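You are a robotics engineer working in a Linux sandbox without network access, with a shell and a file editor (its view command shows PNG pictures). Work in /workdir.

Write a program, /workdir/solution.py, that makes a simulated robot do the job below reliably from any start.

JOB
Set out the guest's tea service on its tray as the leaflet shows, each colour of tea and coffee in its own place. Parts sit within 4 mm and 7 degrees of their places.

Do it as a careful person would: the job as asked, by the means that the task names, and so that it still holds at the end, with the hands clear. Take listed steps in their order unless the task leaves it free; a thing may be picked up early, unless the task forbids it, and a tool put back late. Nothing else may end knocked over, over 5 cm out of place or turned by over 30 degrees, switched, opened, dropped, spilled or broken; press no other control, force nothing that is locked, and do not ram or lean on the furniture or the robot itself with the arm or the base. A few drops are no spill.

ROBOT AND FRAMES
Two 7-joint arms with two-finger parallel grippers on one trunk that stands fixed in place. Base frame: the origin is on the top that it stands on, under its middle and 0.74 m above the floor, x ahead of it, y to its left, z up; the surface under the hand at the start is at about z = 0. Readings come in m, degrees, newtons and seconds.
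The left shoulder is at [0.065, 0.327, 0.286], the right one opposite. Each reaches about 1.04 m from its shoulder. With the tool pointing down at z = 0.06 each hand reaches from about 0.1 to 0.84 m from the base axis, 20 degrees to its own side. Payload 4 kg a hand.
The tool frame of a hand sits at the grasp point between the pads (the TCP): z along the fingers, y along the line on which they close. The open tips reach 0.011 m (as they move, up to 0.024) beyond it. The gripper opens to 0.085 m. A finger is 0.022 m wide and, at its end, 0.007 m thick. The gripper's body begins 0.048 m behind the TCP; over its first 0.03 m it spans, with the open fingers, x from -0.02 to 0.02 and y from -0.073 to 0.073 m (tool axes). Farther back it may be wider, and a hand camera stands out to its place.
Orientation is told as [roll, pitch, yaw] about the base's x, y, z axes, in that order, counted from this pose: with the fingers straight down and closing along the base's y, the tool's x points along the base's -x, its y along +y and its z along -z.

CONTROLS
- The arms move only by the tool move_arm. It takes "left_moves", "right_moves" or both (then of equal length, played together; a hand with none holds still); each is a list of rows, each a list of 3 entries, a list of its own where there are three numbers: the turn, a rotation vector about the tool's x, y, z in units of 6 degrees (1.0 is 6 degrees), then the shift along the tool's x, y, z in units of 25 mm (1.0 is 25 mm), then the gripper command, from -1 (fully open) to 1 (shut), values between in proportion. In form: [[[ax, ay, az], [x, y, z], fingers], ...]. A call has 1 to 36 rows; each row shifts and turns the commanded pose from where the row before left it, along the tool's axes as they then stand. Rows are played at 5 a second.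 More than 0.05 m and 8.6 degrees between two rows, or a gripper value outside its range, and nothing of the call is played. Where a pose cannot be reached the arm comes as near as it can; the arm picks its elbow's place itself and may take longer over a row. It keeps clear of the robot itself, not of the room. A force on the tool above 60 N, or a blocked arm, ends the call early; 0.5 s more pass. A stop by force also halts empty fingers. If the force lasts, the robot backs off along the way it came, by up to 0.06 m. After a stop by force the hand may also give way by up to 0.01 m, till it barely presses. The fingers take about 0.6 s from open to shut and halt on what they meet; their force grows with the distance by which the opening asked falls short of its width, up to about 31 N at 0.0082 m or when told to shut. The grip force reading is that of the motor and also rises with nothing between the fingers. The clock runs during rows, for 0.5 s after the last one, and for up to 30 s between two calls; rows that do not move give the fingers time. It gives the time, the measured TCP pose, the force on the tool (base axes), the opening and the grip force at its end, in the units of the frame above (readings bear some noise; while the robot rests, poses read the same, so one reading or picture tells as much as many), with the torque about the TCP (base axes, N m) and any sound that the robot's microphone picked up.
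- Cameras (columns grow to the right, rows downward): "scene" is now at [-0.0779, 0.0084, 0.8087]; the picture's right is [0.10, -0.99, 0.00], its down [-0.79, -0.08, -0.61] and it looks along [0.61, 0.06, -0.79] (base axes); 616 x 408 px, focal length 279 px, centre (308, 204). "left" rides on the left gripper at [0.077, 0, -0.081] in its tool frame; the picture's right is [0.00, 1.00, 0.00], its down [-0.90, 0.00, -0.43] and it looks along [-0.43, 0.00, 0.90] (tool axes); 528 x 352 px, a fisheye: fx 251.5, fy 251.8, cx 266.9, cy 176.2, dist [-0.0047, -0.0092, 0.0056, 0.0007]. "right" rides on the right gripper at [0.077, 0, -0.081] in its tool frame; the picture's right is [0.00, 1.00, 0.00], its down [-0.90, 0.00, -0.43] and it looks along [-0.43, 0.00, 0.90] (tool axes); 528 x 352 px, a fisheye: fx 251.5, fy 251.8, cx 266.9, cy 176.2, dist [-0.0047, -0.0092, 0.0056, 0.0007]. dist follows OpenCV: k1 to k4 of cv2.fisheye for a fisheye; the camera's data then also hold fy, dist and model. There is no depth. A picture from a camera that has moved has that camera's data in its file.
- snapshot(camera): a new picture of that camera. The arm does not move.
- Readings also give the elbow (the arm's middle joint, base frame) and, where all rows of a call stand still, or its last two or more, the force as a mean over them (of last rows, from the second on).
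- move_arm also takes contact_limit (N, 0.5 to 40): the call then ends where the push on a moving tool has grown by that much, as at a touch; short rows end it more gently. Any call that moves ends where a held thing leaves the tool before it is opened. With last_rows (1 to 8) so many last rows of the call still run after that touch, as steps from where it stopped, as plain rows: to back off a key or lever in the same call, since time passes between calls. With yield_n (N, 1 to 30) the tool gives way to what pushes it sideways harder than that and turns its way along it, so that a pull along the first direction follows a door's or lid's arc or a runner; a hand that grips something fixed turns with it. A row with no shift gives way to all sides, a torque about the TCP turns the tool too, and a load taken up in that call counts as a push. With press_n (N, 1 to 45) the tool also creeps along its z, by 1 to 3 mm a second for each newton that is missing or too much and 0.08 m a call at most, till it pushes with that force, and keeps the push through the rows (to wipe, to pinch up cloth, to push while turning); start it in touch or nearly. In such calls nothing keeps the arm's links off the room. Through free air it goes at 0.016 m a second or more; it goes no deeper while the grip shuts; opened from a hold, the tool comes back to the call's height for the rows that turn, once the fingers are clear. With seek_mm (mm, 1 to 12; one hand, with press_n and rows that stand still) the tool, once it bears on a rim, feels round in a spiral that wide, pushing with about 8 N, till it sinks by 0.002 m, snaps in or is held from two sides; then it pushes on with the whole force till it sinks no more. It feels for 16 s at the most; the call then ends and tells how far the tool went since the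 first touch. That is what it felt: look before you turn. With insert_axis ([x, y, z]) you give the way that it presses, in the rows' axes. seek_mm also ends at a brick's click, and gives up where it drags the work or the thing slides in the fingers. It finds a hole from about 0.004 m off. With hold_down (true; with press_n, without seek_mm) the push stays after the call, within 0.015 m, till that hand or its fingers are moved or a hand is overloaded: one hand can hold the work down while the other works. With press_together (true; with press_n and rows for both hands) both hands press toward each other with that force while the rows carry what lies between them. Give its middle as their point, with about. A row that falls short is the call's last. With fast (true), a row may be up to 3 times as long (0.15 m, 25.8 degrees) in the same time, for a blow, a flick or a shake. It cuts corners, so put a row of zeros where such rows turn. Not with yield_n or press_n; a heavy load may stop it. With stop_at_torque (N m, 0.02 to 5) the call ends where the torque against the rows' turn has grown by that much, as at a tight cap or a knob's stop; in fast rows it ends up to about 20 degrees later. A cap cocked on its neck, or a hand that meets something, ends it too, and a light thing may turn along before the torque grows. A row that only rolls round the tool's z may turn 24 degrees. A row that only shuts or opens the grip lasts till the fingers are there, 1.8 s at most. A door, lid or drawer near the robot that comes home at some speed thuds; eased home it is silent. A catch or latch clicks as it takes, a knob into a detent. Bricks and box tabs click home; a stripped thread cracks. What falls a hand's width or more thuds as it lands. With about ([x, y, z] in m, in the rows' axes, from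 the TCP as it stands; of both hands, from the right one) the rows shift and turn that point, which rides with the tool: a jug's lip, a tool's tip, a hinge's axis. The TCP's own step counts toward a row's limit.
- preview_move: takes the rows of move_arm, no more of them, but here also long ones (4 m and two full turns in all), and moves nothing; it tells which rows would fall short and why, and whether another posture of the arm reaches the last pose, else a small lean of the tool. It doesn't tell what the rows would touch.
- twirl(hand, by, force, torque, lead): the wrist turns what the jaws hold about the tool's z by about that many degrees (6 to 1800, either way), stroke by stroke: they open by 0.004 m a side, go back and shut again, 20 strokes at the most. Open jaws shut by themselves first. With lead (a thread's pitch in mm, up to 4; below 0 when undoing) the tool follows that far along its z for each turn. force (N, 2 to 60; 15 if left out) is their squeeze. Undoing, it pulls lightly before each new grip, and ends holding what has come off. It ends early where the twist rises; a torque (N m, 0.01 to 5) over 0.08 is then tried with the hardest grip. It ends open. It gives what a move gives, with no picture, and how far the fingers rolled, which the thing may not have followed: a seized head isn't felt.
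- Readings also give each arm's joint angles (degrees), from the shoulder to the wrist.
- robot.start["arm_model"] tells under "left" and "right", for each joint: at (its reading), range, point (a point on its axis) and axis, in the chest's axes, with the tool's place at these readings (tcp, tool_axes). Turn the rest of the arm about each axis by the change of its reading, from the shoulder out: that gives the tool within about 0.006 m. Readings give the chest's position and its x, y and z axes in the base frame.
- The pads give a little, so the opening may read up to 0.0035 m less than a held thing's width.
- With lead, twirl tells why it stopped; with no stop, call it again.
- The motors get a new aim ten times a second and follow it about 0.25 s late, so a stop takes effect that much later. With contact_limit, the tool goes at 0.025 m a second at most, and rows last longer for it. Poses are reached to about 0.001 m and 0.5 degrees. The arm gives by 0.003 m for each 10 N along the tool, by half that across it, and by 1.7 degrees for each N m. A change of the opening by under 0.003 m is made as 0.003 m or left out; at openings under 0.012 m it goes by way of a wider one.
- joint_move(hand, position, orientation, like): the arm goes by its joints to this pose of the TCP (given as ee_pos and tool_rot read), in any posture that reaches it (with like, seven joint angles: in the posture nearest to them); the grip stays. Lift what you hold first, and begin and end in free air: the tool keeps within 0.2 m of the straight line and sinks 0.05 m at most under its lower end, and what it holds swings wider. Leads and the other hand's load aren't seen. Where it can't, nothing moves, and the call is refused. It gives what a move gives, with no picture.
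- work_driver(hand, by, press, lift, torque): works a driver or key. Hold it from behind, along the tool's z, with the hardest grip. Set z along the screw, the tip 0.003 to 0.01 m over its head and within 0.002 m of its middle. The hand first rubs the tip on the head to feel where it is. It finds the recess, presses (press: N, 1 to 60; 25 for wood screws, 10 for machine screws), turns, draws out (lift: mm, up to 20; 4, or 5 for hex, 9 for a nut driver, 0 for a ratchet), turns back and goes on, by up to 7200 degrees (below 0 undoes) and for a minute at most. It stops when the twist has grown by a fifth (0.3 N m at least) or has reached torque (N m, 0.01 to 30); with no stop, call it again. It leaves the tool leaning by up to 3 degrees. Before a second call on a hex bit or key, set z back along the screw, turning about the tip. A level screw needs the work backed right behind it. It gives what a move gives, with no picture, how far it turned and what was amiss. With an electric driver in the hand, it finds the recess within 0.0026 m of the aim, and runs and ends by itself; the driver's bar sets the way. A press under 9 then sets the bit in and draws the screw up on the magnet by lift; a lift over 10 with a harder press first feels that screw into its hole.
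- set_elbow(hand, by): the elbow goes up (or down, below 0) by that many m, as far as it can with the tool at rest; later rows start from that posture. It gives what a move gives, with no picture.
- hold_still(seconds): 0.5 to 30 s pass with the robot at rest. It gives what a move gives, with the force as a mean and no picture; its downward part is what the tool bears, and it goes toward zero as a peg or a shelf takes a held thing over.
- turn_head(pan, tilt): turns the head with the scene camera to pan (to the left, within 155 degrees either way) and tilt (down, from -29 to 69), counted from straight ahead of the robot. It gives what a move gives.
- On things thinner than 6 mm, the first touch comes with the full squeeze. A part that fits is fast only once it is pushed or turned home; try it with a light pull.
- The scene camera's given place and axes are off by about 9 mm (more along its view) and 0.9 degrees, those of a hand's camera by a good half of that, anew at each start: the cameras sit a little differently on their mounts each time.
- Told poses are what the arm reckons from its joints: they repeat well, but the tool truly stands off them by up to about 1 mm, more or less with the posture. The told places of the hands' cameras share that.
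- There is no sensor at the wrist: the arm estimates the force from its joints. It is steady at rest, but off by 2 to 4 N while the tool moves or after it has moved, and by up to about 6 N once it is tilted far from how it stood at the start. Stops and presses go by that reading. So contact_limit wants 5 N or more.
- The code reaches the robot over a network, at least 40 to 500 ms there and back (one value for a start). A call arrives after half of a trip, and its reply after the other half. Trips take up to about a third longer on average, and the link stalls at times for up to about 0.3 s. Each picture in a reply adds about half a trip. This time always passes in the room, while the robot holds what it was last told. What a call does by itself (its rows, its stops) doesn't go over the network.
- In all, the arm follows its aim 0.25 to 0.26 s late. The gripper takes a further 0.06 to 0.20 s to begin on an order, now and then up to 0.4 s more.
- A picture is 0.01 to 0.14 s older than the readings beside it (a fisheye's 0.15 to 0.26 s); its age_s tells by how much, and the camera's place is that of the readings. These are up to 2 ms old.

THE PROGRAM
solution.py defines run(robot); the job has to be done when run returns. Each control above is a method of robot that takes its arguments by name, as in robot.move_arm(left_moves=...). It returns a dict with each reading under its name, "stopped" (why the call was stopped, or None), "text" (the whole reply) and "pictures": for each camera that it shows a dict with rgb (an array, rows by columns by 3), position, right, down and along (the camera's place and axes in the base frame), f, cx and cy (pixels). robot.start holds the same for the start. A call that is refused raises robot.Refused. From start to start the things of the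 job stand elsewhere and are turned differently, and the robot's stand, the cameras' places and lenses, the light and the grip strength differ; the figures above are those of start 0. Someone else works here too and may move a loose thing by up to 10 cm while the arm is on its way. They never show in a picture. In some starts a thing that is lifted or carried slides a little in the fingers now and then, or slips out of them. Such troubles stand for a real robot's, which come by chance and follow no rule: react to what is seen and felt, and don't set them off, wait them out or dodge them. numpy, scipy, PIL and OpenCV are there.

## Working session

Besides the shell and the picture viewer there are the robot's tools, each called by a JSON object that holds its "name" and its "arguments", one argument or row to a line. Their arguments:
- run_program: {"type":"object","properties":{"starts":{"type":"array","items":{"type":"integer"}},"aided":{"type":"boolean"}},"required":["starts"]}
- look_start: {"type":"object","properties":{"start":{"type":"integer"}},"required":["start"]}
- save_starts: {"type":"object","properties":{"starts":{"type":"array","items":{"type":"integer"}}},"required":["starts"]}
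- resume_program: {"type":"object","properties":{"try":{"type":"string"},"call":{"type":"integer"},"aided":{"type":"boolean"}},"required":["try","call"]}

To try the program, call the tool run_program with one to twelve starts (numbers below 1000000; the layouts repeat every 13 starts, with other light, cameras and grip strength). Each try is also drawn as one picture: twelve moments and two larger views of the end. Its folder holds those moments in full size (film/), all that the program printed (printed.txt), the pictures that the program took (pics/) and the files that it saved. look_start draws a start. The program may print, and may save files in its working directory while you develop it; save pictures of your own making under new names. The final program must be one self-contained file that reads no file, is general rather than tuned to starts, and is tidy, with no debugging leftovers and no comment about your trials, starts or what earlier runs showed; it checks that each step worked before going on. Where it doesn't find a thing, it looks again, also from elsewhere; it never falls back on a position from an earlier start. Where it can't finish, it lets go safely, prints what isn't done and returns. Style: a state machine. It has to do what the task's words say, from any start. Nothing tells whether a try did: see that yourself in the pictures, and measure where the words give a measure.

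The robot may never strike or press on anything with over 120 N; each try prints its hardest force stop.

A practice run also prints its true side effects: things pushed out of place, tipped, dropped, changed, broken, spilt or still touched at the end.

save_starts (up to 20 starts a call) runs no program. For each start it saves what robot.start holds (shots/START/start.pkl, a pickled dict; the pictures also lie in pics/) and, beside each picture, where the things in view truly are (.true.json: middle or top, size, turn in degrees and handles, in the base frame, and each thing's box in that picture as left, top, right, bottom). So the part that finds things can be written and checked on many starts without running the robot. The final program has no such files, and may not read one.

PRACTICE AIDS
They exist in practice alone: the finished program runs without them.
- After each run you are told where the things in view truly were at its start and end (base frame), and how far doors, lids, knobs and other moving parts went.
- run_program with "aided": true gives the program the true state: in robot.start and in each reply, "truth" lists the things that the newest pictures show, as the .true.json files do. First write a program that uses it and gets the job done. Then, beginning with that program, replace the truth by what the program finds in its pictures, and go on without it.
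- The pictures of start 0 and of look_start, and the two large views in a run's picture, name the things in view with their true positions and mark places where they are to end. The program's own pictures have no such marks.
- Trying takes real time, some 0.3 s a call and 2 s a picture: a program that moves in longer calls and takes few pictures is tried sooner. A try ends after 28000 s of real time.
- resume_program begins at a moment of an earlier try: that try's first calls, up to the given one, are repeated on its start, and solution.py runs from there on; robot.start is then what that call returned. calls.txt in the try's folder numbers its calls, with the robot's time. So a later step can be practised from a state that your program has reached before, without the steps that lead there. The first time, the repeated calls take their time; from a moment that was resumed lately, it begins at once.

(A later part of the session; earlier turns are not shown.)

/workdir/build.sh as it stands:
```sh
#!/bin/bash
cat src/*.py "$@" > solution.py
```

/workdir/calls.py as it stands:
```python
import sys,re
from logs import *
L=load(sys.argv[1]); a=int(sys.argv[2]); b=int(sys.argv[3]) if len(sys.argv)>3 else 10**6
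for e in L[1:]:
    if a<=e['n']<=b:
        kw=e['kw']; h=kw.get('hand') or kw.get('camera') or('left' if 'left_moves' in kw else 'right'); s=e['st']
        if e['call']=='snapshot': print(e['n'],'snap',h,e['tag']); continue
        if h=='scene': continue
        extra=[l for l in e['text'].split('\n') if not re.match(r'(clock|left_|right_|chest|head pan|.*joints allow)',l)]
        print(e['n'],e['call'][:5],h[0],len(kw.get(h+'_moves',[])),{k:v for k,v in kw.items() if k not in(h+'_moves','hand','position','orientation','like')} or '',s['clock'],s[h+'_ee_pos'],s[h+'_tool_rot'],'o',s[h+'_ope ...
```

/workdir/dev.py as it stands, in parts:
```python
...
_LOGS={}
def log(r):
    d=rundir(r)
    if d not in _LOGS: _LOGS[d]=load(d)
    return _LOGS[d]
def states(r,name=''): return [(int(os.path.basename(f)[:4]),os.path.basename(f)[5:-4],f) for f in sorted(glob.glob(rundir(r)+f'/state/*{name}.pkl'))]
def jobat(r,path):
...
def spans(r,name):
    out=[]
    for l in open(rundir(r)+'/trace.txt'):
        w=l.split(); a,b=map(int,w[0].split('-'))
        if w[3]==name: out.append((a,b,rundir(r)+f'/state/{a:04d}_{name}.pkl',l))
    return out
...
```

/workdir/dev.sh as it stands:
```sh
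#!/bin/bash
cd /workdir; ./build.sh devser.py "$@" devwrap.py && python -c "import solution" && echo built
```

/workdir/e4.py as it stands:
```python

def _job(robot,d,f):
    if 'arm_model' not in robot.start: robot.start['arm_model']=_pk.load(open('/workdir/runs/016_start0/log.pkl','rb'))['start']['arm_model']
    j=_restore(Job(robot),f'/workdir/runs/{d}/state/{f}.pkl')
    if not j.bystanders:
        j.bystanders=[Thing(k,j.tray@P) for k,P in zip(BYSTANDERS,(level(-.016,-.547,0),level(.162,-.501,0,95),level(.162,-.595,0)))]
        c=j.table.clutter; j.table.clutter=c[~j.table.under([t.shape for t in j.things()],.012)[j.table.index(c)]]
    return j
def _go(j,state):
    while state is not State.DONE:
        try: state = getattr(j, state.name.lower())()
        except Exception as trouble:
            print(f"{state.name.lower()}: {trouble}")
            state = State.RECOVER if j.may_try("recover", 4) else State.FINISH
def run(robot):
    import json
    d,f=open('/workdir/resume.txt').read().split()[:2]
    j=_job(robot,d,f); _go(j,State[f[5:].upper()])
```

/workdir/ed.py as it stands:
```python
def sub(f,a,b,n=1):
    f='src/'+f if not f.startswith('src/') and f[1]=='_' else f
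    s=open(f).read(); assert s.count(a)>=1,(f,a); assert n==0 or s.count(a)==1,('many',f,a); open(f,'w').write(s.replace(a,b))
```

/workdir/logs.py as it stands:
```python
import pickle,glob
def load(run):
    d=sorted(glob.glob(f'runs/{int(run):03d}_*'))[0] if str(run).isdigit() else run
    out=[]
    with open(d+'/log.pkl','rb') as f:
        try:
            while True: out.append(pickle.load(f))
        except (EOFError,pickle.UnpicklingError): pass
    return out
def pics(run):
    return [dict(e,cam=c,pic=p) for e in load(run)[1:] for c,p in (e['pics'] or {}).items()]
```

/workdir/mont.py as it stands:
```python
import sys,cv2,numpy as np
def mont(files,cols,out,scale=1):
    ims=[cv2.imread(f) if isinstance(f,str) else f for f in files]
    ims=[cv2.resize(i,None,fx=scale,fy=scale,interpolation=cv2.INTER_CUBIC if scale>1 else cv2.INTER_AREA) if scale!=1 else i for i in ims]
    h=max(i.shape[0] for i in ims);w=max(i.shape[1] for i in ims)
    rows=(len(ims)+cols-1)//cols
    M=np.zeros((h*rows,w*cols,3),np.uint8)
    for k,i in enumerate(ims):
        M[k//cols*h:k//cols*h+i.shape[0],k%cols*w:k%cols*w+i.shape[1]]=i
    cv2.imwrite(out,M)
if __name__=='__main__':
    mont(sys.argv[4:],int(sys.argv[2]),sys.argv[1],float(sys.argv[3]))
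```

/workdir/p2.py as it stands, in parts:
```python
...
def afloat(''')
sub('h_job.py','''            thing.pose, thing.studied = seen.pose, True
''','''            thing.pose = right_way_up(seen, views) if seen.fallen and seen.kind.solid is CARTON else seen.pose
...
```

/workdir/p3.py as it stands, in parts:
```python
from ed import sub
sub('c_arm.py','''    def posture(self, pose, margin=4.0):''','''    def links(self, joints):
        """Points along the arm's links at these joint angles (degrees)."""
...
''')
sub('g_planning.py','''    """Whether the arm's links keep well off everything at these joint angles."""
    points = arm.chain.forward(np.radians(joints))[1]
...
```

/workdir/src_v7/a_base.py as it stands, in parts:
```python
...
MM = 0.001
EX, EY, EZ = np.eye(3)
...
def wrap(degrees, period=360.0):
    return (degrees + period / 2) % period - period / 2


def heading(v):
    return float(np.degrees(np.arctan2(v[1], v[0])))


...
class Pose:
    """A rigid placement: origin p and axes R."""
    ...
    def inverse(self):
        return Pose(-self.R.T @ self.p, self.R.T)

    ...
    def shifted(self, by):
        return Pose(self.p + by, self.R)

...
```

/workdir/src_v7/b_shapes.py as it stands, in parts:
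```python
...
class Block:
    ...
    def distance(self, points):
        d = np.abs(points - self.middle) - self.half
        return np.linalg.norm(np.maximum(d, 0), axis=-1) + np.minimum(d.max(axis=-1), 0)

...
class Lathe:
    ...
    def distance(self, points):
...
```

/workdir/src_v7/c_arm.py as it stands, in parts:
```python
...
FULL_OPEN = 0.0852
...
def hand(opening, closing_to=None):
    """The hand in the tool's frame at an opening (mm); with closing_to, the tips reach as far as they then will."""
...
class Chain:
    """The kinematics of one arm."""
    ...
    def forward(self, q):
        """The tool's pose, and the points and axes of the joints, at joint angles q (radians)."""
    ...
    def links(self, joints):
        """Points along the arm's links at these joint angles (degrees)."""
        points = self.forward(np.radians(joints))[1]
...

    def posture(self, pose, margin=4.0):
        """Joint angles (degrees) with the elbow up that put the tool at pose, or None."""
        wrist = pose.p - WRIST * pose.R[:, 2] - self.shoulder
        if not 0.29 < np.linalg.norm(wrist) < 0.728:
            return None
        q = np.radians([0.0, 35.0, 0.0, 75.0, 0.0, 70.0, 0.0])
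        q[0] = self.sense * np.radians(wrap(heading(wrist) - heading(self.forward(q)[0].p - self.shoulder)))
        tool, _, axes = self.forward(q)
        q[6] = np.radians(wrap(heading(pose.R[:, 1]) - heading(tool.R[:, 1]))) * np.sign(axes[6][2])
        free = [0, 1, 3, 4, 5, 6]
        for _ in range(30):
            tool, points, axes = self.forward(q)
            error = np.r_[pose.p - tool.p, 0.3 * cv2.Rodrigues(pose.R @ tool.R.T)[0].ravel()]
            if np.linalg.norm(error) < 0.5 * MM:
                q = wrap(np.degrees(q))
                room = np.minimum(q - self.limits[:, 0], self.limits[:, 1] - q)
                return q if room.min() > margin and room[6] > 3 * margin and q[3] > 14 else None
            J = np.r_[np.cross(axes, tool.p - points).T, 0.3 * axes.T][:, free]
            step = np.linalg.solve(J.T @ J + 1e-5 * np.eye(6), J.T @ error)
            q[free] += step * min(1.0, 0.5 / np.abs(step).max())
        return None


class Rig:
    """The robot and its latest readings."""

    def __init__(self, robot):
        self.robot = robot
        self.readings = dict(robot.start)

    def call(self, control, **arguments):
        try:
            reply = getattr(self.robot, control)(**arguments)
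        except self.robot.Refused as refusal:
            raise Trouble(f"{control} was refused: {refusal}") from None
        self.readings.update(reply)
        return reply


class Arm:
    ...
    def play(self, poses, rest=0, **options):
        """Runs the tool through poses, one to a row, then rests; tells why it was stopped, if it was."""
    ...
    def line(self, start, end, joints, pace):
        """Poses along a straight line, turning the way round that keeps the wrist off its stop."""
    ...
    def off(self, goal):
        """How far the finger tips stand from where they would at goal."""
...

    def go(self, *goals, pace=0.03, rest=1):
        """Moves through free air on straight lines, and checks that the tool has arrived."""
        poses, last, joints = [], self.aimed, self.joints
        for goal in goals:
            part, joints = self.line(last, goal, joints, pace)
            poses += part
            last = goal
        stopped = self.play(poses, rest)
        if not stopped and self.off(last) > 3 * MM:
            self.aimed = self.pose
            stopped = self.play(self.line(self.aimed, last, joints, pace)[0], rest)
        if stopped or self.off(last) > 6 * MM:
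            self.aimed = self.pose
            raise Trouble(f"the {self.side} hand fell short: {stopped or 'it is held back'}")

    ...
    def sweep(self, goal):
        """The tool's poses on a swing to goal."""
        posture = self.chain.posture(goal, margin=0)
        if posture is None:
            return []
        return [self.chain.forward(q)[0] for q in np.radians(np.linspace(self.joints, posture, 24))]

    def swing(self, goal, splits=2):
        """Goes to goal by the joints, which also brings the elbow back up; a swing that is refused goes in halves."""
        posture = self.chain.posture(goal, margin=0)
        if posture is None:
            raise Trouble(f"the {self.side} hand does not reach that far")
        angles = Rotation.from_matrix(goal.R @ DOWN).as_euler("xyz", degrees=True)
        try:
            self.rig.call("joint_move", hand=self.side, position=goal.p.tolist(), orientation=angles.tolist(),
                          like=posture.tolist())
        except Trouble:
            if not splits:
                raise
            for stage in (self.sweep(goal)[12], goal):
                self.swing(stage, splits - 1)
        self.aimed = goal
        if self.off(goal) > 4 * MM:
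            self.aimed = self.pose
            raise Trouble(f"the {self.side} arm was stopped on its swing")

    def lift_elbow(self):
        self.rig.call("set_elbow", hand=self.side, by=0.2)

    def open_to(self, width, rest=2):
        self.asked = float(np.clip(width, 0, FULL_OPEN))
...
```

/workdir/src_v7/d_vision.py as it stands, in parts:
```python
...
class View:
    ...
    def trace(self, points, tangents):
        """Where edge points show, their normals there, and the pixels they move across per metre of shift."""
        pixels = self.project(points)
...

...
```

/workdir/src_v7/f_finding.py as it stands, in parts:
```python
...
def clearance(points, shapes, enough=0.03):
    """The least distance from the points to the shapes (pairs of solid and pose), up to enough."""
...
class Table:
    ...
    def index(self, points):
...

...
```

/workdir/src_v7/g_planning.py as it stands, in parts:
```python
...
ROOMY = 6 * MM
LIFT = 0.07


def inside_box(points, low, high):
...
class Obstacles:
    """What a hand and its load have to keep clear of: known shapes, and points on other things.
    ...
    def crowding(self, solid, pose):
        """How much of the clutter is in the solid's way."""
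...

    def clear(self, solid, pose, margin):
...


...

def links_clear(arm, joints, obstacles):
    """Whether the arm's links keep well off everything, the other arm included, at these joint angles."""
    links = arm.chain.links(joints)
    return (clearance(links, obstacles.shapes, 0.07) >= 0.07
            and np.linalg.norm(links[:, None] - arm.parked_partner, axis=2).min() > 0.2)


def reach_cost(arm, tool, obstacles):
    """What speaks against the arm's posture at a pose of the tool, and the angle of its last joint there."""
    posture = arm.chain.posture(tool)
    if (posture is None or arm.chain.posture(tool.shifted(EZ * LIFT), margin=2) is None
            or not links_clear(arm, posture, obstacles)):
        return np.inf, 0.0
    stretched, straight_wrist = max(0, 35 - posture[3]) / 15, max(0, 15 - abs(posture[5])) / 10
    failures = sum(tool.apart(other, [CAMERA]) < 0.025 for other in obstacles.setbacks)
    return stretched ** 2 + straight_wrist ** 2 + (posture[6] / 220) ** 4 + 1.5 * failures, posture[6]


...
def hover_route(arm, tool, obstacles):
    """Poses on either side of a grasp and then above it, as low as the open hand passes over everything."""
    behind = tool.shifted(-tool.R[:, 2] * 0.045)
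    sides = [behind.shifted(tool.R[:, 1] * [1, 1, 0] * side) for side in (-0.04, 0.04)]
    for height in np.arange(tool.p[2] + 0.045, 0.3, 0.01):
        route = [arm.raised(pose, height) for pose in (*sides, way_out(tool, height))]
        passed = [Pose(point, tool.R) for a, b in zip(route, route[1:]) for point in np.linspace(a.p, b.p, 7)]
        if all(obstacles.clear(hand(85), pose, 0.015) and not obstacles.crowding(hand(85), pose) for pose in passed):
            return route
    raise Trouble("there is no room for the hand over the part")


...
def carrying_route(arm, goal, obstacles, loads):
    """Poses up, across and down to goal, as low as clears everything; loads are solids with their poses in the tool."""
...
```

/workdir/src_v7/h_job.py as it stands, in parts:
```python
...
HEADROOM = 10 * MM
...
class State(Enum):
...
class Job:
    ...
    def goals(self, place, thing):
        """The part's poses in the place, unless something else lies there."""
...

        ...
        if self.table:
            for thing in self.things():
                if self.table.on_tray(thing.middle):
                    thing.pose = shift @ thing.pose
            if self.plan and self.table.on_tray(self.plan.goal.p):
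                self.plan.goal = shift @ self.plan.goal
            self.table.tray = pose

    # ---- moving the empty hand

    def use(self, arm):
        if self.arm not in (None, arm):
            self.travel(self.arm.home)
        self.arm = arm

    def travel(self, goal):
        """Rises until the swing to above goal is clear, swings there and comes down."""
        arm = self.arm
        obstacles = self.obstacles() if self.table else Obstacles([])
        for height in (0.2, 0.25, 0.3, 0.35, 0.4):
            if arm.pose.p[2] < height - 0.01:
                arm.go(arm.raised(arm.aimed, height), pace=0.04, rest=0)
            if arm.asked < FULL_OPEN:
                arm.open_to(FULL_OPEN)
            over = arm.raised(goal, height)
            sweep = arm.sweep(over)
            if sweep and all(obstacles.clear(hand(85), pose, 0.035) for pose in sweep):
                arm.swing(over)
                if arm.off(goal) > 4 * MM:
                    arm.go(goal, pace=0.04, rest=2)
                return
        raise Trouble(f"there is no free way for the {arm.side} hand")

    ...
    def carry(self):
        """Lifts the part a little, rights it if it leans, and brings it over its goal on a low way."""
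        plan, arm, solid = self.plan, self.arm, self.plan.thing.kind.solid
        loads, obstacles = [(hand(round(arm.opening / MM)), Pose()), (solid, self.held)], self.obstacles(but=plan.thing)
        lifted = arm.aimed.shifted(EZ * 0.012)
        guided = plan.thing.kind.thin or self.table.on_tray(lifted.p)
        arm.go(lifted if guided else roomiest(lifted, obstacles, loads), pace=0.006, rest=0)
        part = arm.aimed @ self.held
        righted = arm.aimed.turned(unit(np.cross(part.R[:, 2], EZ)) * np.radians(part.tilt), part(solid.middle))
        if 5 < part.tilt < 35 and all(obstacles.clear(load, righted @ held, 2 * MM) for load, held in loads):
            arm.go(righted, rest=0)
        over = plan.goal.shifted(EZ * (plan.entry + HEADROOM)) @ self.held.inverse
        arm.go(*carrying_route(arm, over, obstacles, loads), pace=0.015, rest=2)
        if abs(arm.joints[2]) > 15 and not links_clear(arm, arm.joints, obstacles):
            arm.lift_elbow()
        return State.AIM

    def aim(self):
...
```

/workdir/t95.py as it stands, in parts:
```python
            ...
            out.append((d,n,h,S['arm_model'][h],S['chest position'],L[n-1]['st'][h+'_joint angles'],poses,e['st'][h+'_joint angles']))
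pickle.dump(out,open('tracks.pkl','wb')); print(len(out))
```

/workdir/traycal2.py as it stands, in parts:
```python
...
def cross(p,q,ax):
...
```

```bash
cd /workdir && cat > p_.py <<'E'
from dev import *
for d,n,h in [('029_start66',472,'left'),('032_start57',293,'left'),('033_start83',439,'left'),('029_start71',320,'left'),('033_start82',355,'left'),('032_start58',354,'right'),('032_start58',363,'right'),('032_start60',431,'left'),('033_start84',271,'left')]:
    f=[s for s in states(d) if s[0]<n][-1][2]; j=jobat(d,f); a=j.arms[h=='left']; L=log(d)
    q=L[n]['st'][h+'_joint angles']; lk=a.chain.links(q)
    D=np.array([s.distance(p.inverse(lk)) for s,p in j.table.shapes]); i,k=np.unravel_index(D.argmin(),D.shape)
    print(d,n,np.round(q),L[n]['st'][h+'_ee_pos'],L[n]['st'][h+'_tool_rot'],'shape',i,'link',k//12,k%12,lk[k].round(3),D.min().round(3), 'leant' in L[n]['text'])
E
python3 p_.py | cut -c1-400; grep -l "leant" runs/*/printed.txt | head; grep -n "def clearance" -A12 src/*.py; grep -n "^LEAFLET " -B1 -A3 src/b_shapes.py
```

```text
029_start66 472 [-19.  73.  -2.  21.   2.  86.  63.] [0.7369, 0.5583, 0.0808] [0.2, 0.0, 135.3] shape 1 link 0 4 [0.196 0.383 0.331] 0.06 False
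032_start57 293 [  23.   70.    2.   22.   -2.   88. -111.] [0.715, 0.0554, 0.1056] [-0.1, -0.2, -91.1] shape 1 link 0 3 [0.162 0.293 0.324] 0.06 False
033_start83 439 [  23.   70.    3.   22.   -3.   88. -110.] [0.7146, 0.0549, 0.1054] [0.0, -0.1, -92.5] shape 1 link 0 3 [0.161 0.292 0.325] 0.061 False
029_start71 320 [ -44.   72.    4.   22.  -13.   84. -104.] [0.6198, 0.7982, 0.092] [-0.2, -10.1, -29.9] shape 1 link 0 4 [0.162 0.434 0.333] 0.063 False
033_start82 355 [-33.  72.   1.  22.  -0.  85. -58.] [0.6575, 0.7283, 0.0837] [0.4, 0.8, -88.2] shape 1 link 0 4 [0.179 0.415 0.333] 0.063 False
032_start58 354 [  76.   79.   35.   40.   22.   85. -113.] [0.5246, 0.1189, 0.0835] [-1.0, 59.8, 134.4] shape 1 link 1 4 [0.226 0.157 0.316] 0.054 True
032_start58 363 [  72.   79.   14.   43.   44.   86. -122.] [0.526, 0.1168, 0.0583] [0.7, 62.7, 139.4] shape 1 link 1 5 [0.251 0.169 0.29 ] 0.057 False
032_start60 431 [-14.  73. -44.  53.  -2.  70. -79.] [0.6601, 0.1106, 0.0797] [0.0, -45.0, -105.0] shape 1 link 0 4 [0.2   0.372 0.331] 0.061 False
033_start84 271 [-72.  82. -51.  65. -37.   1. 100.] [0.7057, 0.8715, 0.0423] [0.3, 59.8, -164.6] shape 1 link 0 7 [0.137 0.583 0.328] 0.063 False
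src/f_finding.py:29:def clearance(points, shapes, enough=0.03):
src/f_finding.py-30-    """The least distance from the points to the shapes (pairs of solid and pose), up to enough."""
src/f_finding.py-31-    least = enough
src/f_finding.py-32-    for solid, pose in shapes:
src/f_finding.py-33-        near = points[np.linalg.norm(points - pose(solid.middle), axis=1) < solid.reach + least]
src/f_finding.py-34-        if len(near):
src/f_finding.py-35-            least = min(least, solid.distance(pose.inverse(near)).min())
src/f_finding.py-36-    return least
src/f_finding.py-37-
src/f_finding.py-38-
src/f_finding.py-39-class Table:
src/f_finding.py-40-    """What stays put: the top, the tray, the mats, the leaflet, and things that are no part of the job.
src/f_finding.py-41-
239-HOLDER = Solid(Block((-22, -7, 0), (22, 7, 10)))
240:LEAFLET = Solid(Block((-297, -216, -1), (0, 216, 0)))
241-LEAFLET_STAND = Solid(Block((-305, -224, -15), (5, 224, 5)))
242-MAT = 9 * MM
```

```bash
cd /workdir && cat > p_.py <<'E'
from dev import *
import dev,re
for d in sorted(glob.glob('runs/0[1-3]*')):
    if not os.path.exists(d+'/log.pkl') or int(d[5:8])<16: continue
    try: L=load(d)
    except Exception: continue
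    for e in L[1:]:
        t=e.get('text') or ''
        m=[l for l in t.split('\n') if 'leant' in l or 'blocked' in l]
        if m:
            kw=e['kw']; h=kw.get('hand') or kw.get('camera') or ('left' if 'left_moves' in kw else 'right')
            print(d[5:],e['n'],e['call'],e['tag'],np.round(e['st'][h+'_joint angles']),m[0][:90])
E
python3 p_.py | cut -c1-260 | tail -30; python3 calls.py runs/032_start58 352 357 j | cut -c1-330
```

```text
023_start40 307 move_arm approach:teal capsule [-27.  80.  11.   4.  -4.  90.  14.] the left upper arm leant on something, up to 12 N
023_start40 308 move_arm grasp:teal capsule [-27.  83.  42.   1. -35.  89.  14.] the left upper arm leant on something, up to 53 N
023_start40 309 move_arm grasp:teal capsule [-26.  80.  51.   2. -44.  92.  14.] the left upper arm leant on something, up to 53 N
023_start40 310 move_arm approach:teal capsule [-26.  80.  51.   2. -44.  92.  14.] the left upper arm leant on something, up to 6 N
023_start40 311 move_arm approach:teal capsule [-19.  65.  52.  24. -41.  92.  24.] the left upper arm leant on something, up to 8 N
032_start58 354 move_arm carry:cup [  76.   79.   35.   40.   22.   85. -113.] the right forearm leant on something, up to 11 N
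032_start58 355 move_arm carry:cup [  76.   80.   35.   39.   22.   86. -113.] the right forearm leant on something, up to 17 N
032_start58 356 set_elbow carry:cup [  70.   78.   14.   38.   41.   90. -119.] the right forearm leant on something, up to 15 N
033_start79 581 move_arm carry:cup [ -6.  78. -84. 123. 129.  82. -28.] the left upper arm leant on something, up to 69 N
033_start79 582 move_arm carry:cup [ -6.  77. -85. 123. 127.  82. -27.] the left upper arm leant on something, up to 14 N
352 move_ r 3  864.6 [0.6525, 0.0612, 0.0408] [4.9, -25.8, 83.8] o 0.0562 20.8 F [2.0, 2.3, -0.2] [22, 64, -2, 54, -28, 56, -103]  
353 move_ r 4  866.1 [0.6527, 0.0612, 0.0526] [4.9, -25.7, 83.8] o 0.0562 20.7 F [1.8, 2.7, -1.4] [22, 64, -2, 54, -28, 58, -104]  
354 move_ r 27  872.2 [0.5246, 0.1189, 0.0835] [-1.0, 59.8, 134.4] o 0.0562 20.8 F [-1.9, -0.3, 2.0] [76, 79, 35, 40, 22, 85, -113]  the right forearm leant on something, up to 11 N
355 move_ r 3  873.5 [0.5245, 0.1166, 0.0822] [0.4, 59.9, 135.1] o 0.0562 21.4 F [-2.4, -0.8, 1.4] [76, 80, 35, 39, 22, 86, -113]  the right forearm leant on something, up to 17 N
356 set_e r 0 {'by': 0.2} 875.2 [0.5245, 0.1146, 0.0781] [1.2, 60.1, 135.7] o 0.0562 20.6 F [-2.3, -0.9, 0.8] [70, 78, 14, 38, 41, 90, -119]  right hand out of reach, approached as far as the arm can: row 1 the right forearm leant on something, up to 15 N
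357 snap right aim:cup
```

```bash
cd /workdir && cp -r src src_v8 && cat > p_.py <<'E'
from ed import sub
sub('c_arm.py','''    def posture(self, pose, margin=4.0):
''','''    def tool_at(self, joints):
        return self.forward(np.radians(joints))[0]

    def room(self, joints):
        """How far each joint stands from its nearer stop, in degrees."""
        return np.minimum(joints - self.limits[:, 0], self.limits[:, 1] - joints)

    def solve(self, joints, pose, free=1.0):
        """Joint angles (degrees) that put the tool at pose with the least change of the free joints, or None."""
        q = np.radians(joints)
        for _ in range(30):
            tool, points, axes = self.forward(q)
            error = np.r_[pose.p - tool.p, 0.3 * cv2.Rodrigues(pose.R @ tool.R.T)[0].ravel()]
            if np.linalg.norm(error) < 0.5 * MM:
                return np.degrees(q)
            J = np.r_[np.cross(axes, tool.p - points).T, 0.3 * axes.T] * free
            step = J.T @ np.linalg.solve(J @ J.T + 1e-5 * np.eye(6), error)
            q += step * min(1.0, 0.5 / np.abs(step).max())
        return None

    def posture(self, pose, margin=4.0):
''')
s=open('src/c_arm.py').read()
a=s.index('        q = np.radians([0.0, 35.0'); b=s.index('class Rig')
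s=s[:a]+'''        joints = np.array([0.0, 35.0, 0.0, 75.0, 0.0, 70.0, 0.0])
        joints[0] = self.sense * wrap(heading(wrist) - heading(self.tool_at(joints).p - self.shoulder))
        tool, _, axes = self.forward(np.radians(joints))
        joints[6] = wrap(heading(pose.R[:, 1]) - heading(tool.R[:, 1])) * np.sign(axes[6][2])
        joints = self.solve(joints, pose, free=np.arange(7) != 2)
        if joints is None:
            return None
        joints = wrap(joints)
        room = self.room(joints)
        return joints if room.min() > margin and room[6] > 3 * margin and joints[3] > 14 else None


'''+s[b:]
open('src/c_arm.py','w').write(s)
sub('c_arm.py','''    def go(self, *goals, pace=0.03, rest=1):
        """Moves through free air on straight lines, and checks that the tool has arrived."""
        poses, last, joints = [], self.aimed, self.joints
        for goal in goals:
            part, joints = self.line(last, goal, joints, pace)
            poses += part
            last = goal
        stopped = self.play(poses, rest)
        if not stopped and self.off(last) > 3 * MM:
            self.aimed = self.pose
            stopped = self.play(self.line(self.aimed, last, joints, pace)[0], rest)
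        if stopped or self.off(last) > 6 * MM:
''','''    def path(self, goals, pace):
        """Poses along straight lines from goal to goal."""
        poses, joints = [], self.joints
        for start, goal in zip([self.aimed, *goals], goals):
            part, joints = self.line(start, goal, joints, pace)
            poses += part
        return poses

    def go(self, *goals, pace=0.03, rest=1):
        """Moves through free air on straight lines, and checks that the tool has arrived."""
        stopped = self.play(self.path(goals, pace), rest)
        if not stopped and self.off(goals[-1]) > 3 * MM:
            self.aimed = self.pose
            stopped = self.play(self.path(goals[-1:], pace), rest)
        if stopped or self.off(goals[-1]) > 6 * MM:
''')
sub('c_arm.py','''        """The tool's poses on a swing to goal."""
        posture = self.chain.posture(goal, margin=0)
        if posture is None:
            return []
        return [self.chain.forward(q)[0] for q in np.radians(np.linspace(self.joints, posture, 24))]
''','''        """The joint angles on a swing to goal."""
        posture = self.chain.posture(goal, margin=0)
        return [] if posture is None else list(np.linspace(self.joints, posture, 24))
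''')
sub('c_arm.py','(self.sweep(goal)[12], goal)','(self.chain.tool_at(self.sweep(goal)[12]), goal)')
sub('c_arm.py','''    def lift_elbow(self):
        self.rig.call("set_elbow", hand=self.side, by=0.2)

''','')
sub('g_planning.py','''def links_clear(arm, joints, obstacles):
    """Whether the arm's links keep well off everything, the other arm included, at these joint angles."""
    links = arm.chain.links(joints)
    return (clearance(links, obstacles.shapes, 0.07) >= 0.07
            and np.linalg.norm(links[:, None] - arm.parked_partner, axis=2).min() > 0.2)
''','''def links_clear(arm, joints, obstacles, spare=0.0):
    """Whether the arm's links keep off everything, the other arm included, at these joint angles."""
    links, margin = arm.chain.links(joints), LINK_RADIUS + spare
    return (clearance(links, obstacles.shapes, margin) >= margin
            and np.linalg.norm(links[:, None] - arm.parked_partner, axis=2).min() > 3 * margin)


def can_follow(arm, goals, obstacles):
    """Whether the joints keep off their stops, and the links off everything, on straight lines from goal to goal."""
    joints = arm.joints
    for pose in arm.path(goals, 0.015):
        joints = arm.chain.solve(joints, pose)
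        if joints is None or arm.chain.room(joints).min() < 3 or not links_clear(arm, joints, obstacles):
            return False
    return True
''')
sub('g_planning.py','LIFT = 0.07\n','LIFT = 0.07\nLINK_RADIUS = 0.06\n')
sub('g_planning.py','or not links_clear(arm, posture, obstacles)):','or not links_clear(arm, posture, obstacles, spare=0.01)):')
sub('g_planning.py','''        if all(obstacles.clear(hand(85), pose, 0.015) and not obstacles.crowding(hand(85), pose) for pose in passed):
            return route
''','''        postures = (arm.chain.posture(pose, margin=0) for pose in route)
        if (all(obstacles.clear(hand(85), pose, 0.015) and not obstacles.crowding(hand(85), pose) for pose in passed)
                and all(joints is None or links_clear(arm, joints, obstacles) for joints in postures)):
            return route
''')
sub('h_job.py','''    # ---- moving the empty hand

''','''    # ---- moving the hand

    def loads(self):
        """The hand and what it holds, each with its pose in the tool's frame."""
        if self.held is None:
            return [(hand(85), Pose())]
        return [(hand(round(self.arm.opening / MM)), Pose()), (self.plan.thing.kind.solid, self.held)]

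''')
sub('h_job.py','''        arm = self.arm
        obstacles = self.obstacles() if self.table else Obstacles([])
        for height''','''        arm, loads = self.arm, self.loads()
        obstacles = self.obstacles(but=self.held and self.plan.thing) if self.table else Obstacles([])
        for height''')
sub('h_job.py','''            if arm.asked < FULL_OPEN:
''','''            if self.held is None and arm.asked < FULL_OPEN:
''')
sub('h_job.py','''            if sweep and all(obstacles.clear(hand(85), pose, 0.035) for pose in sweep):
''','''            if sweep and all(links_clear(arm, joints, obstacles) and obstacles.clear(
                    solid, arm.chain.tool_at(joints) @ held, 0.035) for joints in sweep for solid, held in loads):
''')
sub('h_job.py','''        """Lifts the part a little, rights it if it leans, and brings it over its goal on a low way."""
        plan, arm, solid = self.plan, self.arm, self.plan.thing.kind.solid
        loads, obstacles = [(hand(round(arm.opening / MM)), Pose()), (solid, self.held)], self.obstacles(but=plan.thing)
''','''        """Lifts the part a little, rights it if it leans, and brings it over its goal: on a low way if the arm can."""
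        plan, arm, solid = self.plan, self.arm, self.plan.thing.kind.solid
        loads, obstacles = self.loads(), self.obstacles(but=plan.thing)
''')
sub('h_job.py','''        arm.go(*carrying_route(arm, over, obstacles, loads), pace=0.015, rest=2)
        if abs(arm.joints[2]) > 15 and not links_clear(arm, arm.joints, obstacles):
            arm.lift_elbow()
        return State.AIM
''','''        route = carrying_route(arm, over, obstacles, loads)
        if not can_follow(arm, [*route, plan.goal @ self.held.inverse], obstacles):
            arm.go(*route[:2], pace=0.015, rest=0)
            self.travel(route[2])
            route = route[3:]
        arm.go(*route, pace=0.015, rest=2)
        return State.AIM
''')
E
python3 p_.py && cat > t98.py <<'E'
from dev import *
import dev
T=pickle.load(open('tracks.pkl','rb')); E=[]
for d,n,h,m,c,q0,poses,q1 in T:
    ch=Chain(m,np.array(c)); q=np.array(q0,float)
    for p in poses:
        q=ch.solve(q,Pose(*p))
        if q is None: break
    E.append(999 if q is None else np.abs(q-q1).max())
    if E[-1]>8: print(d,n,np.round(q0),np.round(q1),q if q is None else np.round(q))
print(np.percentile(E,[10,50,75,90,100]))
tot=0; t0=time.time()
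for d in sorted(glob.glob(sys.argv[1])):
    if not os.path.exists(d+'/trace.txt') or not os.path.exists(d+'/log.pkl'): continue
    for a,b,f,l in spans(d,'carry'):
        try: j=jobat(d,f)
        except Exception as e: print(d,a,e); continue
        plan,arm=j.plan,j.arm; ob=j.obstacles(but=plan.thing); loads=j.loads()
        over=plan.goal.shifted(EZ*(plan.entry+HEADROOM))@j.held.inverse
        arm.aimed=arm.aimed.shifted(EZ*.012)
        try: route=carrying_route(arm,over,ob,loads)
        except Trouble as e: print(d,a,e); continue
        tot+=1
        if not can_follow(arm,[*route,plan.goal@j.held.inverse],ob):
            q=arm.joints
            for i,pose in enumerate(arm.path([*route,plan.goal@j.held.inverse],.015)):
                q0=q;q=arm.chain.solve(q,pose)
                if q is None or arm.chain.room(q).min()<3 or not links_clear(arm,q,ob): break
            print(d[5:],a,plan.thing.kind.name,'row',i,np.round(q0),q if q is None else (np.round(q),round(clearance(arm.chain.links(q),ob.shapes,.2),3)),'TROUBLE' in l)
    dev._LOGS.clear()
print(tot,time.time()-t0)
E
python3 t98.py 'runs/033_*'; python3 t98.py 'runs/032_*' | tail -n +3
```

```text
027_start52 238 [ 56.  37.   8. 127.  78.  34.  32.] [ 11.  71. -36.  45.   9. 108. 143.] [ 13.  70. -28.  45.   3. 108. 147.]
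028_start54 132 [  7.  29.   5. 125.  41.  33. 136.] [-91.  67. -32.  70. -16.  88. 132.] [-79.  62.  -6.  71. -33.  94. 146.]
[ 0.2675  0.5762  0.8953  1.3971 25.5483]
033_start79 575 cup row 19 [ 49.  39.  12. 123. 169.  21.  67.] (array([ 49.,  39.,  13., 123., 173.,  21.,  70.]), np.float64(0.123)) True
033_start79 578 cup row 0 [ 19.  42. -16. 124. 176.  27. 174.] (array([ 19.,  40., -16., 124., 176.,  25., 174.]), np.float64(0.117)) True
033_start79 581 cup row 0 [ -6.  78. -84. 123. 129.  82. -28.] (array([ -6.,  77., -85., 123., 127.,  82., -27.]), np.float64(0.051)) False
033_start79 614 cup row 21 [-22.  73. -56.  87.  -4.  41. 108.] (array([-22.,  75., -56.,  84.,  -6.,  45., 106.]), np.float64(0.056)) False
266 54.99422335624695
[ 0.2675  0.5762  0.8953  1.3971 25.5483]
032_start58 352 cup row 22 [  76.   77.   34.   42.   22.   83. -114.] (array([  76.,   79.,   34.,   39.,   23.,   86., -113.]), np.float64(0.056)) False
032_start58 357 cup row 6 [  72.   78.   15.   42.   43.   87. -121.] (array([  72.,   79.,   15.,   42.,   43.,   87., -121.]), np.float64(0.059)) False
032_start60 429 cup row 21 [-14.  74. -44.  53.  -3.  69. -79.] (array([-14.,  75., -44.,  53.,  -2.,  69., -78.]), np.float64(0.058)) False
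111 23.31469488143921
```

```bash
cd /workdir && echo "033_start79 0565_approach" > resume.txt && ./dev.sh e4.py && ls runs/032_start58/state | grep -E "^03[3-5]"
```

```text
built
0331_choose.pkl
0331_study.pkl
0341_approach.pkl
0341_choose.pkl
0341_detour.pkl
0349_grasp.pkl
0352_carry.pkl
0356_aim.pkl
0357_carry.pkl
```

{"name": "resume_program", "arguments": {
  "try": "033_start79",
  "call": 565
}}

```text
start 79: the program ran to its end; ended at 1386 s after 69 calls; force stops 0; side effects: none; picture: runs/034_start79/film.png
truly, at the start (base frame, m): tea tray middle [0.53, 0.365, 0.017], turned 90.0 degrees; saucer middle [0.448, 0.015, 0.019], turned 90.0 degrees; coffee cup middle [0.679, -0.079, 0.026], turned -30.0 degrees; small water bottle middle [0.245, 0.102, 0.066], turned -69.0 degrees; saucer middle [0.574, 0.015, 0.019], turned 90.0 degrees; coffee cup middle [0.723, 0.21, 0.028], turned 77.0 degrees; small water bottle middle [0.51, 0.137, 0.075], turned 90.0 degrees; welcome card middle [0.59, 0.132, 0.052], turned 90.0 degrees; lower divider middle [0.42, 0.623, 0.025], turned 90.0 degrees; upper divider middle [0.48, 0.623, 0.029], turned 90.0 degrees; breakfast tea carton middle [0.548, 0.663, 0.034], turned 90.0 degrees; mint tea carton middle [0.485, 0.711, 0.034], turned 117.0 degrees; camomile tea carton middle [0.551, 0.598, 0.034], turned 120.0 degrees; berry tea carton middle [0.467, 0.769, 0.034], turned -88.0 degrees; coffee capsule middle [0.712, 0.53, 0.014], turned -158.0 degrees; coffee capsule middle [0.613, 0.663, 0.023], turned 90.0 degrees
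truly, at the end (base frame, m): tea tray middle [0.53, 0.365, 0.017], turned 90.0 degrees; saucer middle [0.597, 0.257, 0.017], turned 128.0 degrees; coffee cup middle [0.596, 0.265, 0.044], turned 90.0 degrees; small water bottle middle [0.456, 0.237, 0.073], turned -24.0 degrees; saucer middle [0.597, 0.367, 0.017], turned 120.0 degrees; coffee cup middle [0.596, 0.377, 0.044], turned 90.0 degrees; small water bottle middle [0.456, 0.304, 0.073], turned 104.0 degrees; welcome card middle [0.448, 0.376, 0.05], turned 90.0 degrees; lower divider middle [0.459, 0.473, 0.024], turned 90.0 degrees; upper divider middle [0.459, 0.473, 0.028], turned 0.0 degrees; breakfast tea carton middle [0.435, 0.451, 0.033], turned 90.0 degrees; mint tea carton middle [0.435, 0.497, 0.033], turned 90.0 degrees; camomile tea carton middle [0.484, 0.449, 0.033], turned 90.0 degrees; berry tea carton middle [0.483, 0.498, 0.033], turned -90.0 degrees; coffee capsule middle [0.63, 0.451, 0.021], turned -158.0 degrees; coffee capsule middle [0.631, 0.504, 0.021], turned 75.0 degrees
real s 247 cpu 102 calls 69 clock 1385.9
```

```bash
cd /workdir && cat runs/034_start79/trace.txt | cut -c1-150 | head -30; python3 calls.py runs/034_start79 8 26 j | grep -v snap | cut -c1-220
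```

```text
0-7 t1200 cpu0 approach -> GRASP 
7-10 t1205 cpu0 grasp -> CARRY 
10-16 t1225 cpu0 carry -> AIM 
16-17 t1225 cpu1 aim -> CARRY 
17-19 t1231 cpu0 carry -> AIM 
19-20 t1231 cpu1 aim -> SEAT 
20-22 t1238 cpu0 seat -> RELEASE 
22-26 t1244 cpu0 release -> VERIFY 
26-27 t1244 cpu1 verify -> CHOOSE 
27-27 t1244 cpu3 choose -> STUDY 
27-38 t1271 cpu77 study -> CHOOSE 
38-38 t1271 cpu0 choose -> APPROACH cup left cost 1.1 at [0.539 0.007 0.037] tilt 0 lean 0,0 
38-45 t1314 cpu0 approach -> GRASP 
45-48 t1319 cpu0 grasp -> CARRY 
48-50 t1327 cpu0 carry -> AIM 
50-51 t1327 cpu1 aim -> CARRY 
51-53 t1332 cpu0 carry -> AIM 
53-54 t1332 cpu1 aim -> SEAT 
54-56 t1338 cpu0 seat -> RELEASE 
56-60 t1343 cpu0 release -> VERIFY 
60-61 t1343 cpu2 verify -> CHOOSE 
61-61 t1343 cpu0 choose -> CHOOSE 
61-61 t1343 cpu0 choose -> INSPECT 
61-68 t1372 cpu11 inspect -> FINISH 
68-69 t1386 cpu0 finish -> DONE 
8 move_ l 12 {'contact_limit': 6.0} 1203.3 [0.518, 0.015, 0.0396] [-7.5, -40.7, 4.9] o 0.07 0.0 F [1.3, -1.0, -1.1] [51, 46, 2, 118, 122, 30, 10]  
10 move_ l 3  1205.1 [0.5183, 0.014, 0.0403] [-7.5, -40.7, 4.9] o 0.0568 32.3 F [0.6, -1.4, -1.6] [51, 46, 3, 118, 122, 30, 10]  
11 move_ l 4  1206.5 [0.5186, 0.014, 0.0522] [-7.5, -40.7, 4.9] o 0.0568 31.3 F [0.8, -2.7, -2.6] [52, 45, 5, 118, 120, 28, 12]  
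12 move_ l 4  1208.1 [0.5186, 0.0137, 0.0766] [-7.5, -40.7, 5.0] o 0.0568 31.8 F [-0.6, -1.9, -1.6] [54, 41, 7, 118, 115, 25, 18]  
13 move_ l 5  1209.9 [0.5186, 0.0152, 0.2] [-7.5, -40.6, 5.0] o 0.0568 31.7 F [0.6, -0.9, -3.1] [53, 25, 6, 113, 70, 25, 68]  
14 joint l 0  1221.5 [0.5289, 0.0087, 0.2003] [0.4, 45.0, 135.1] o 0.0568 32.3 F [0.3, -2.1, -0.1] [27, 24, -1, 120, -120, 14, 133]  
15 move_ l 6  1223.3 [0.5292, 0.009, 0.0813] [0.3, 45.0, 135.1] o 0.0568 31.8 F [2.2, -1.1, -1.1] [41, 42, 19, 125, -142, 37, 152]  
16 move_ l 4  1224.8 [0.5292, 0.009, 0.0815] [0.4, 45.0, 135.2] o 0.0568 31.4 F [2.4, -1.2, -1.1] [41, 42, 19, 125, -142, 37, 152]  
18 move_ l 3  1227.3 [0.5292, 0.0087, 0.0933] [0.4, 45.0, 135.2] o 0.0568 32.1 F [0.1, -2.3, -1.0] [41, 40, 19, 125, -141, 36, 151]  
19 move_ l 15  1231.0 [0.5318, 0.0129, 0.0812] [0.1, 45.1, 102.5] o 0.0568 32.0 F [2.2, -1.3, -0.9] [20, 45, 10, 109, -90, 46, 142]  
21 move_ l 2  1233.0 [0.5317, 0.013, 0.0817] [0.0, 45.0, 101.5] o 0.0568 31.2 F [2.8, -1.3, -1.7] [20, 46, 10, 108, -89, 47, 141]  
22 move_ l 23 {'contact_limit': 6.0} 1238.1 [0.532, 0.0123, 0.0594] [-0.3, 45.2, 101.2] o 0.0568 31.7 F [1.7, -3.9, 3.4] [20, 48, 9, 108, -92, 46, 146]  
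23 move_ l 3  1240.0 [0.532, 0.0123, 0.0593] [-0.3, 45.2, 101.2] o 0.0664 0.0 F [1.9, -3.3, 0.0] [20, 48, 9, 108, -92, 46, 146]  
24 move_ l 4  1241.3 [0.5321, 0.0126, 0.0767] [-0.3, 45.2, 101.2] o 0.0664 0.0 F [2.7, -1.0, -0.1] [20, 46, 10, 108, -90, 46, 143]  
25 move_ l 3  1242.5 [0.532, 0.0127, 0.1117] [-0.3, 45.2, 101.2] o 0.0664 0.1 F [2.9, -2.3, 0.2] [20, 42, 11, 108, -85, 47, 136]  
26 move_ l 3  1244.1 [0.5321, 0.0126, 0.1116] [-0.2, 44.7, 101.3] o 0.0852 0.1 F [2.9, -1.8, 0.4] [21, 42, 11, 108, -84, 47, 135]  
```

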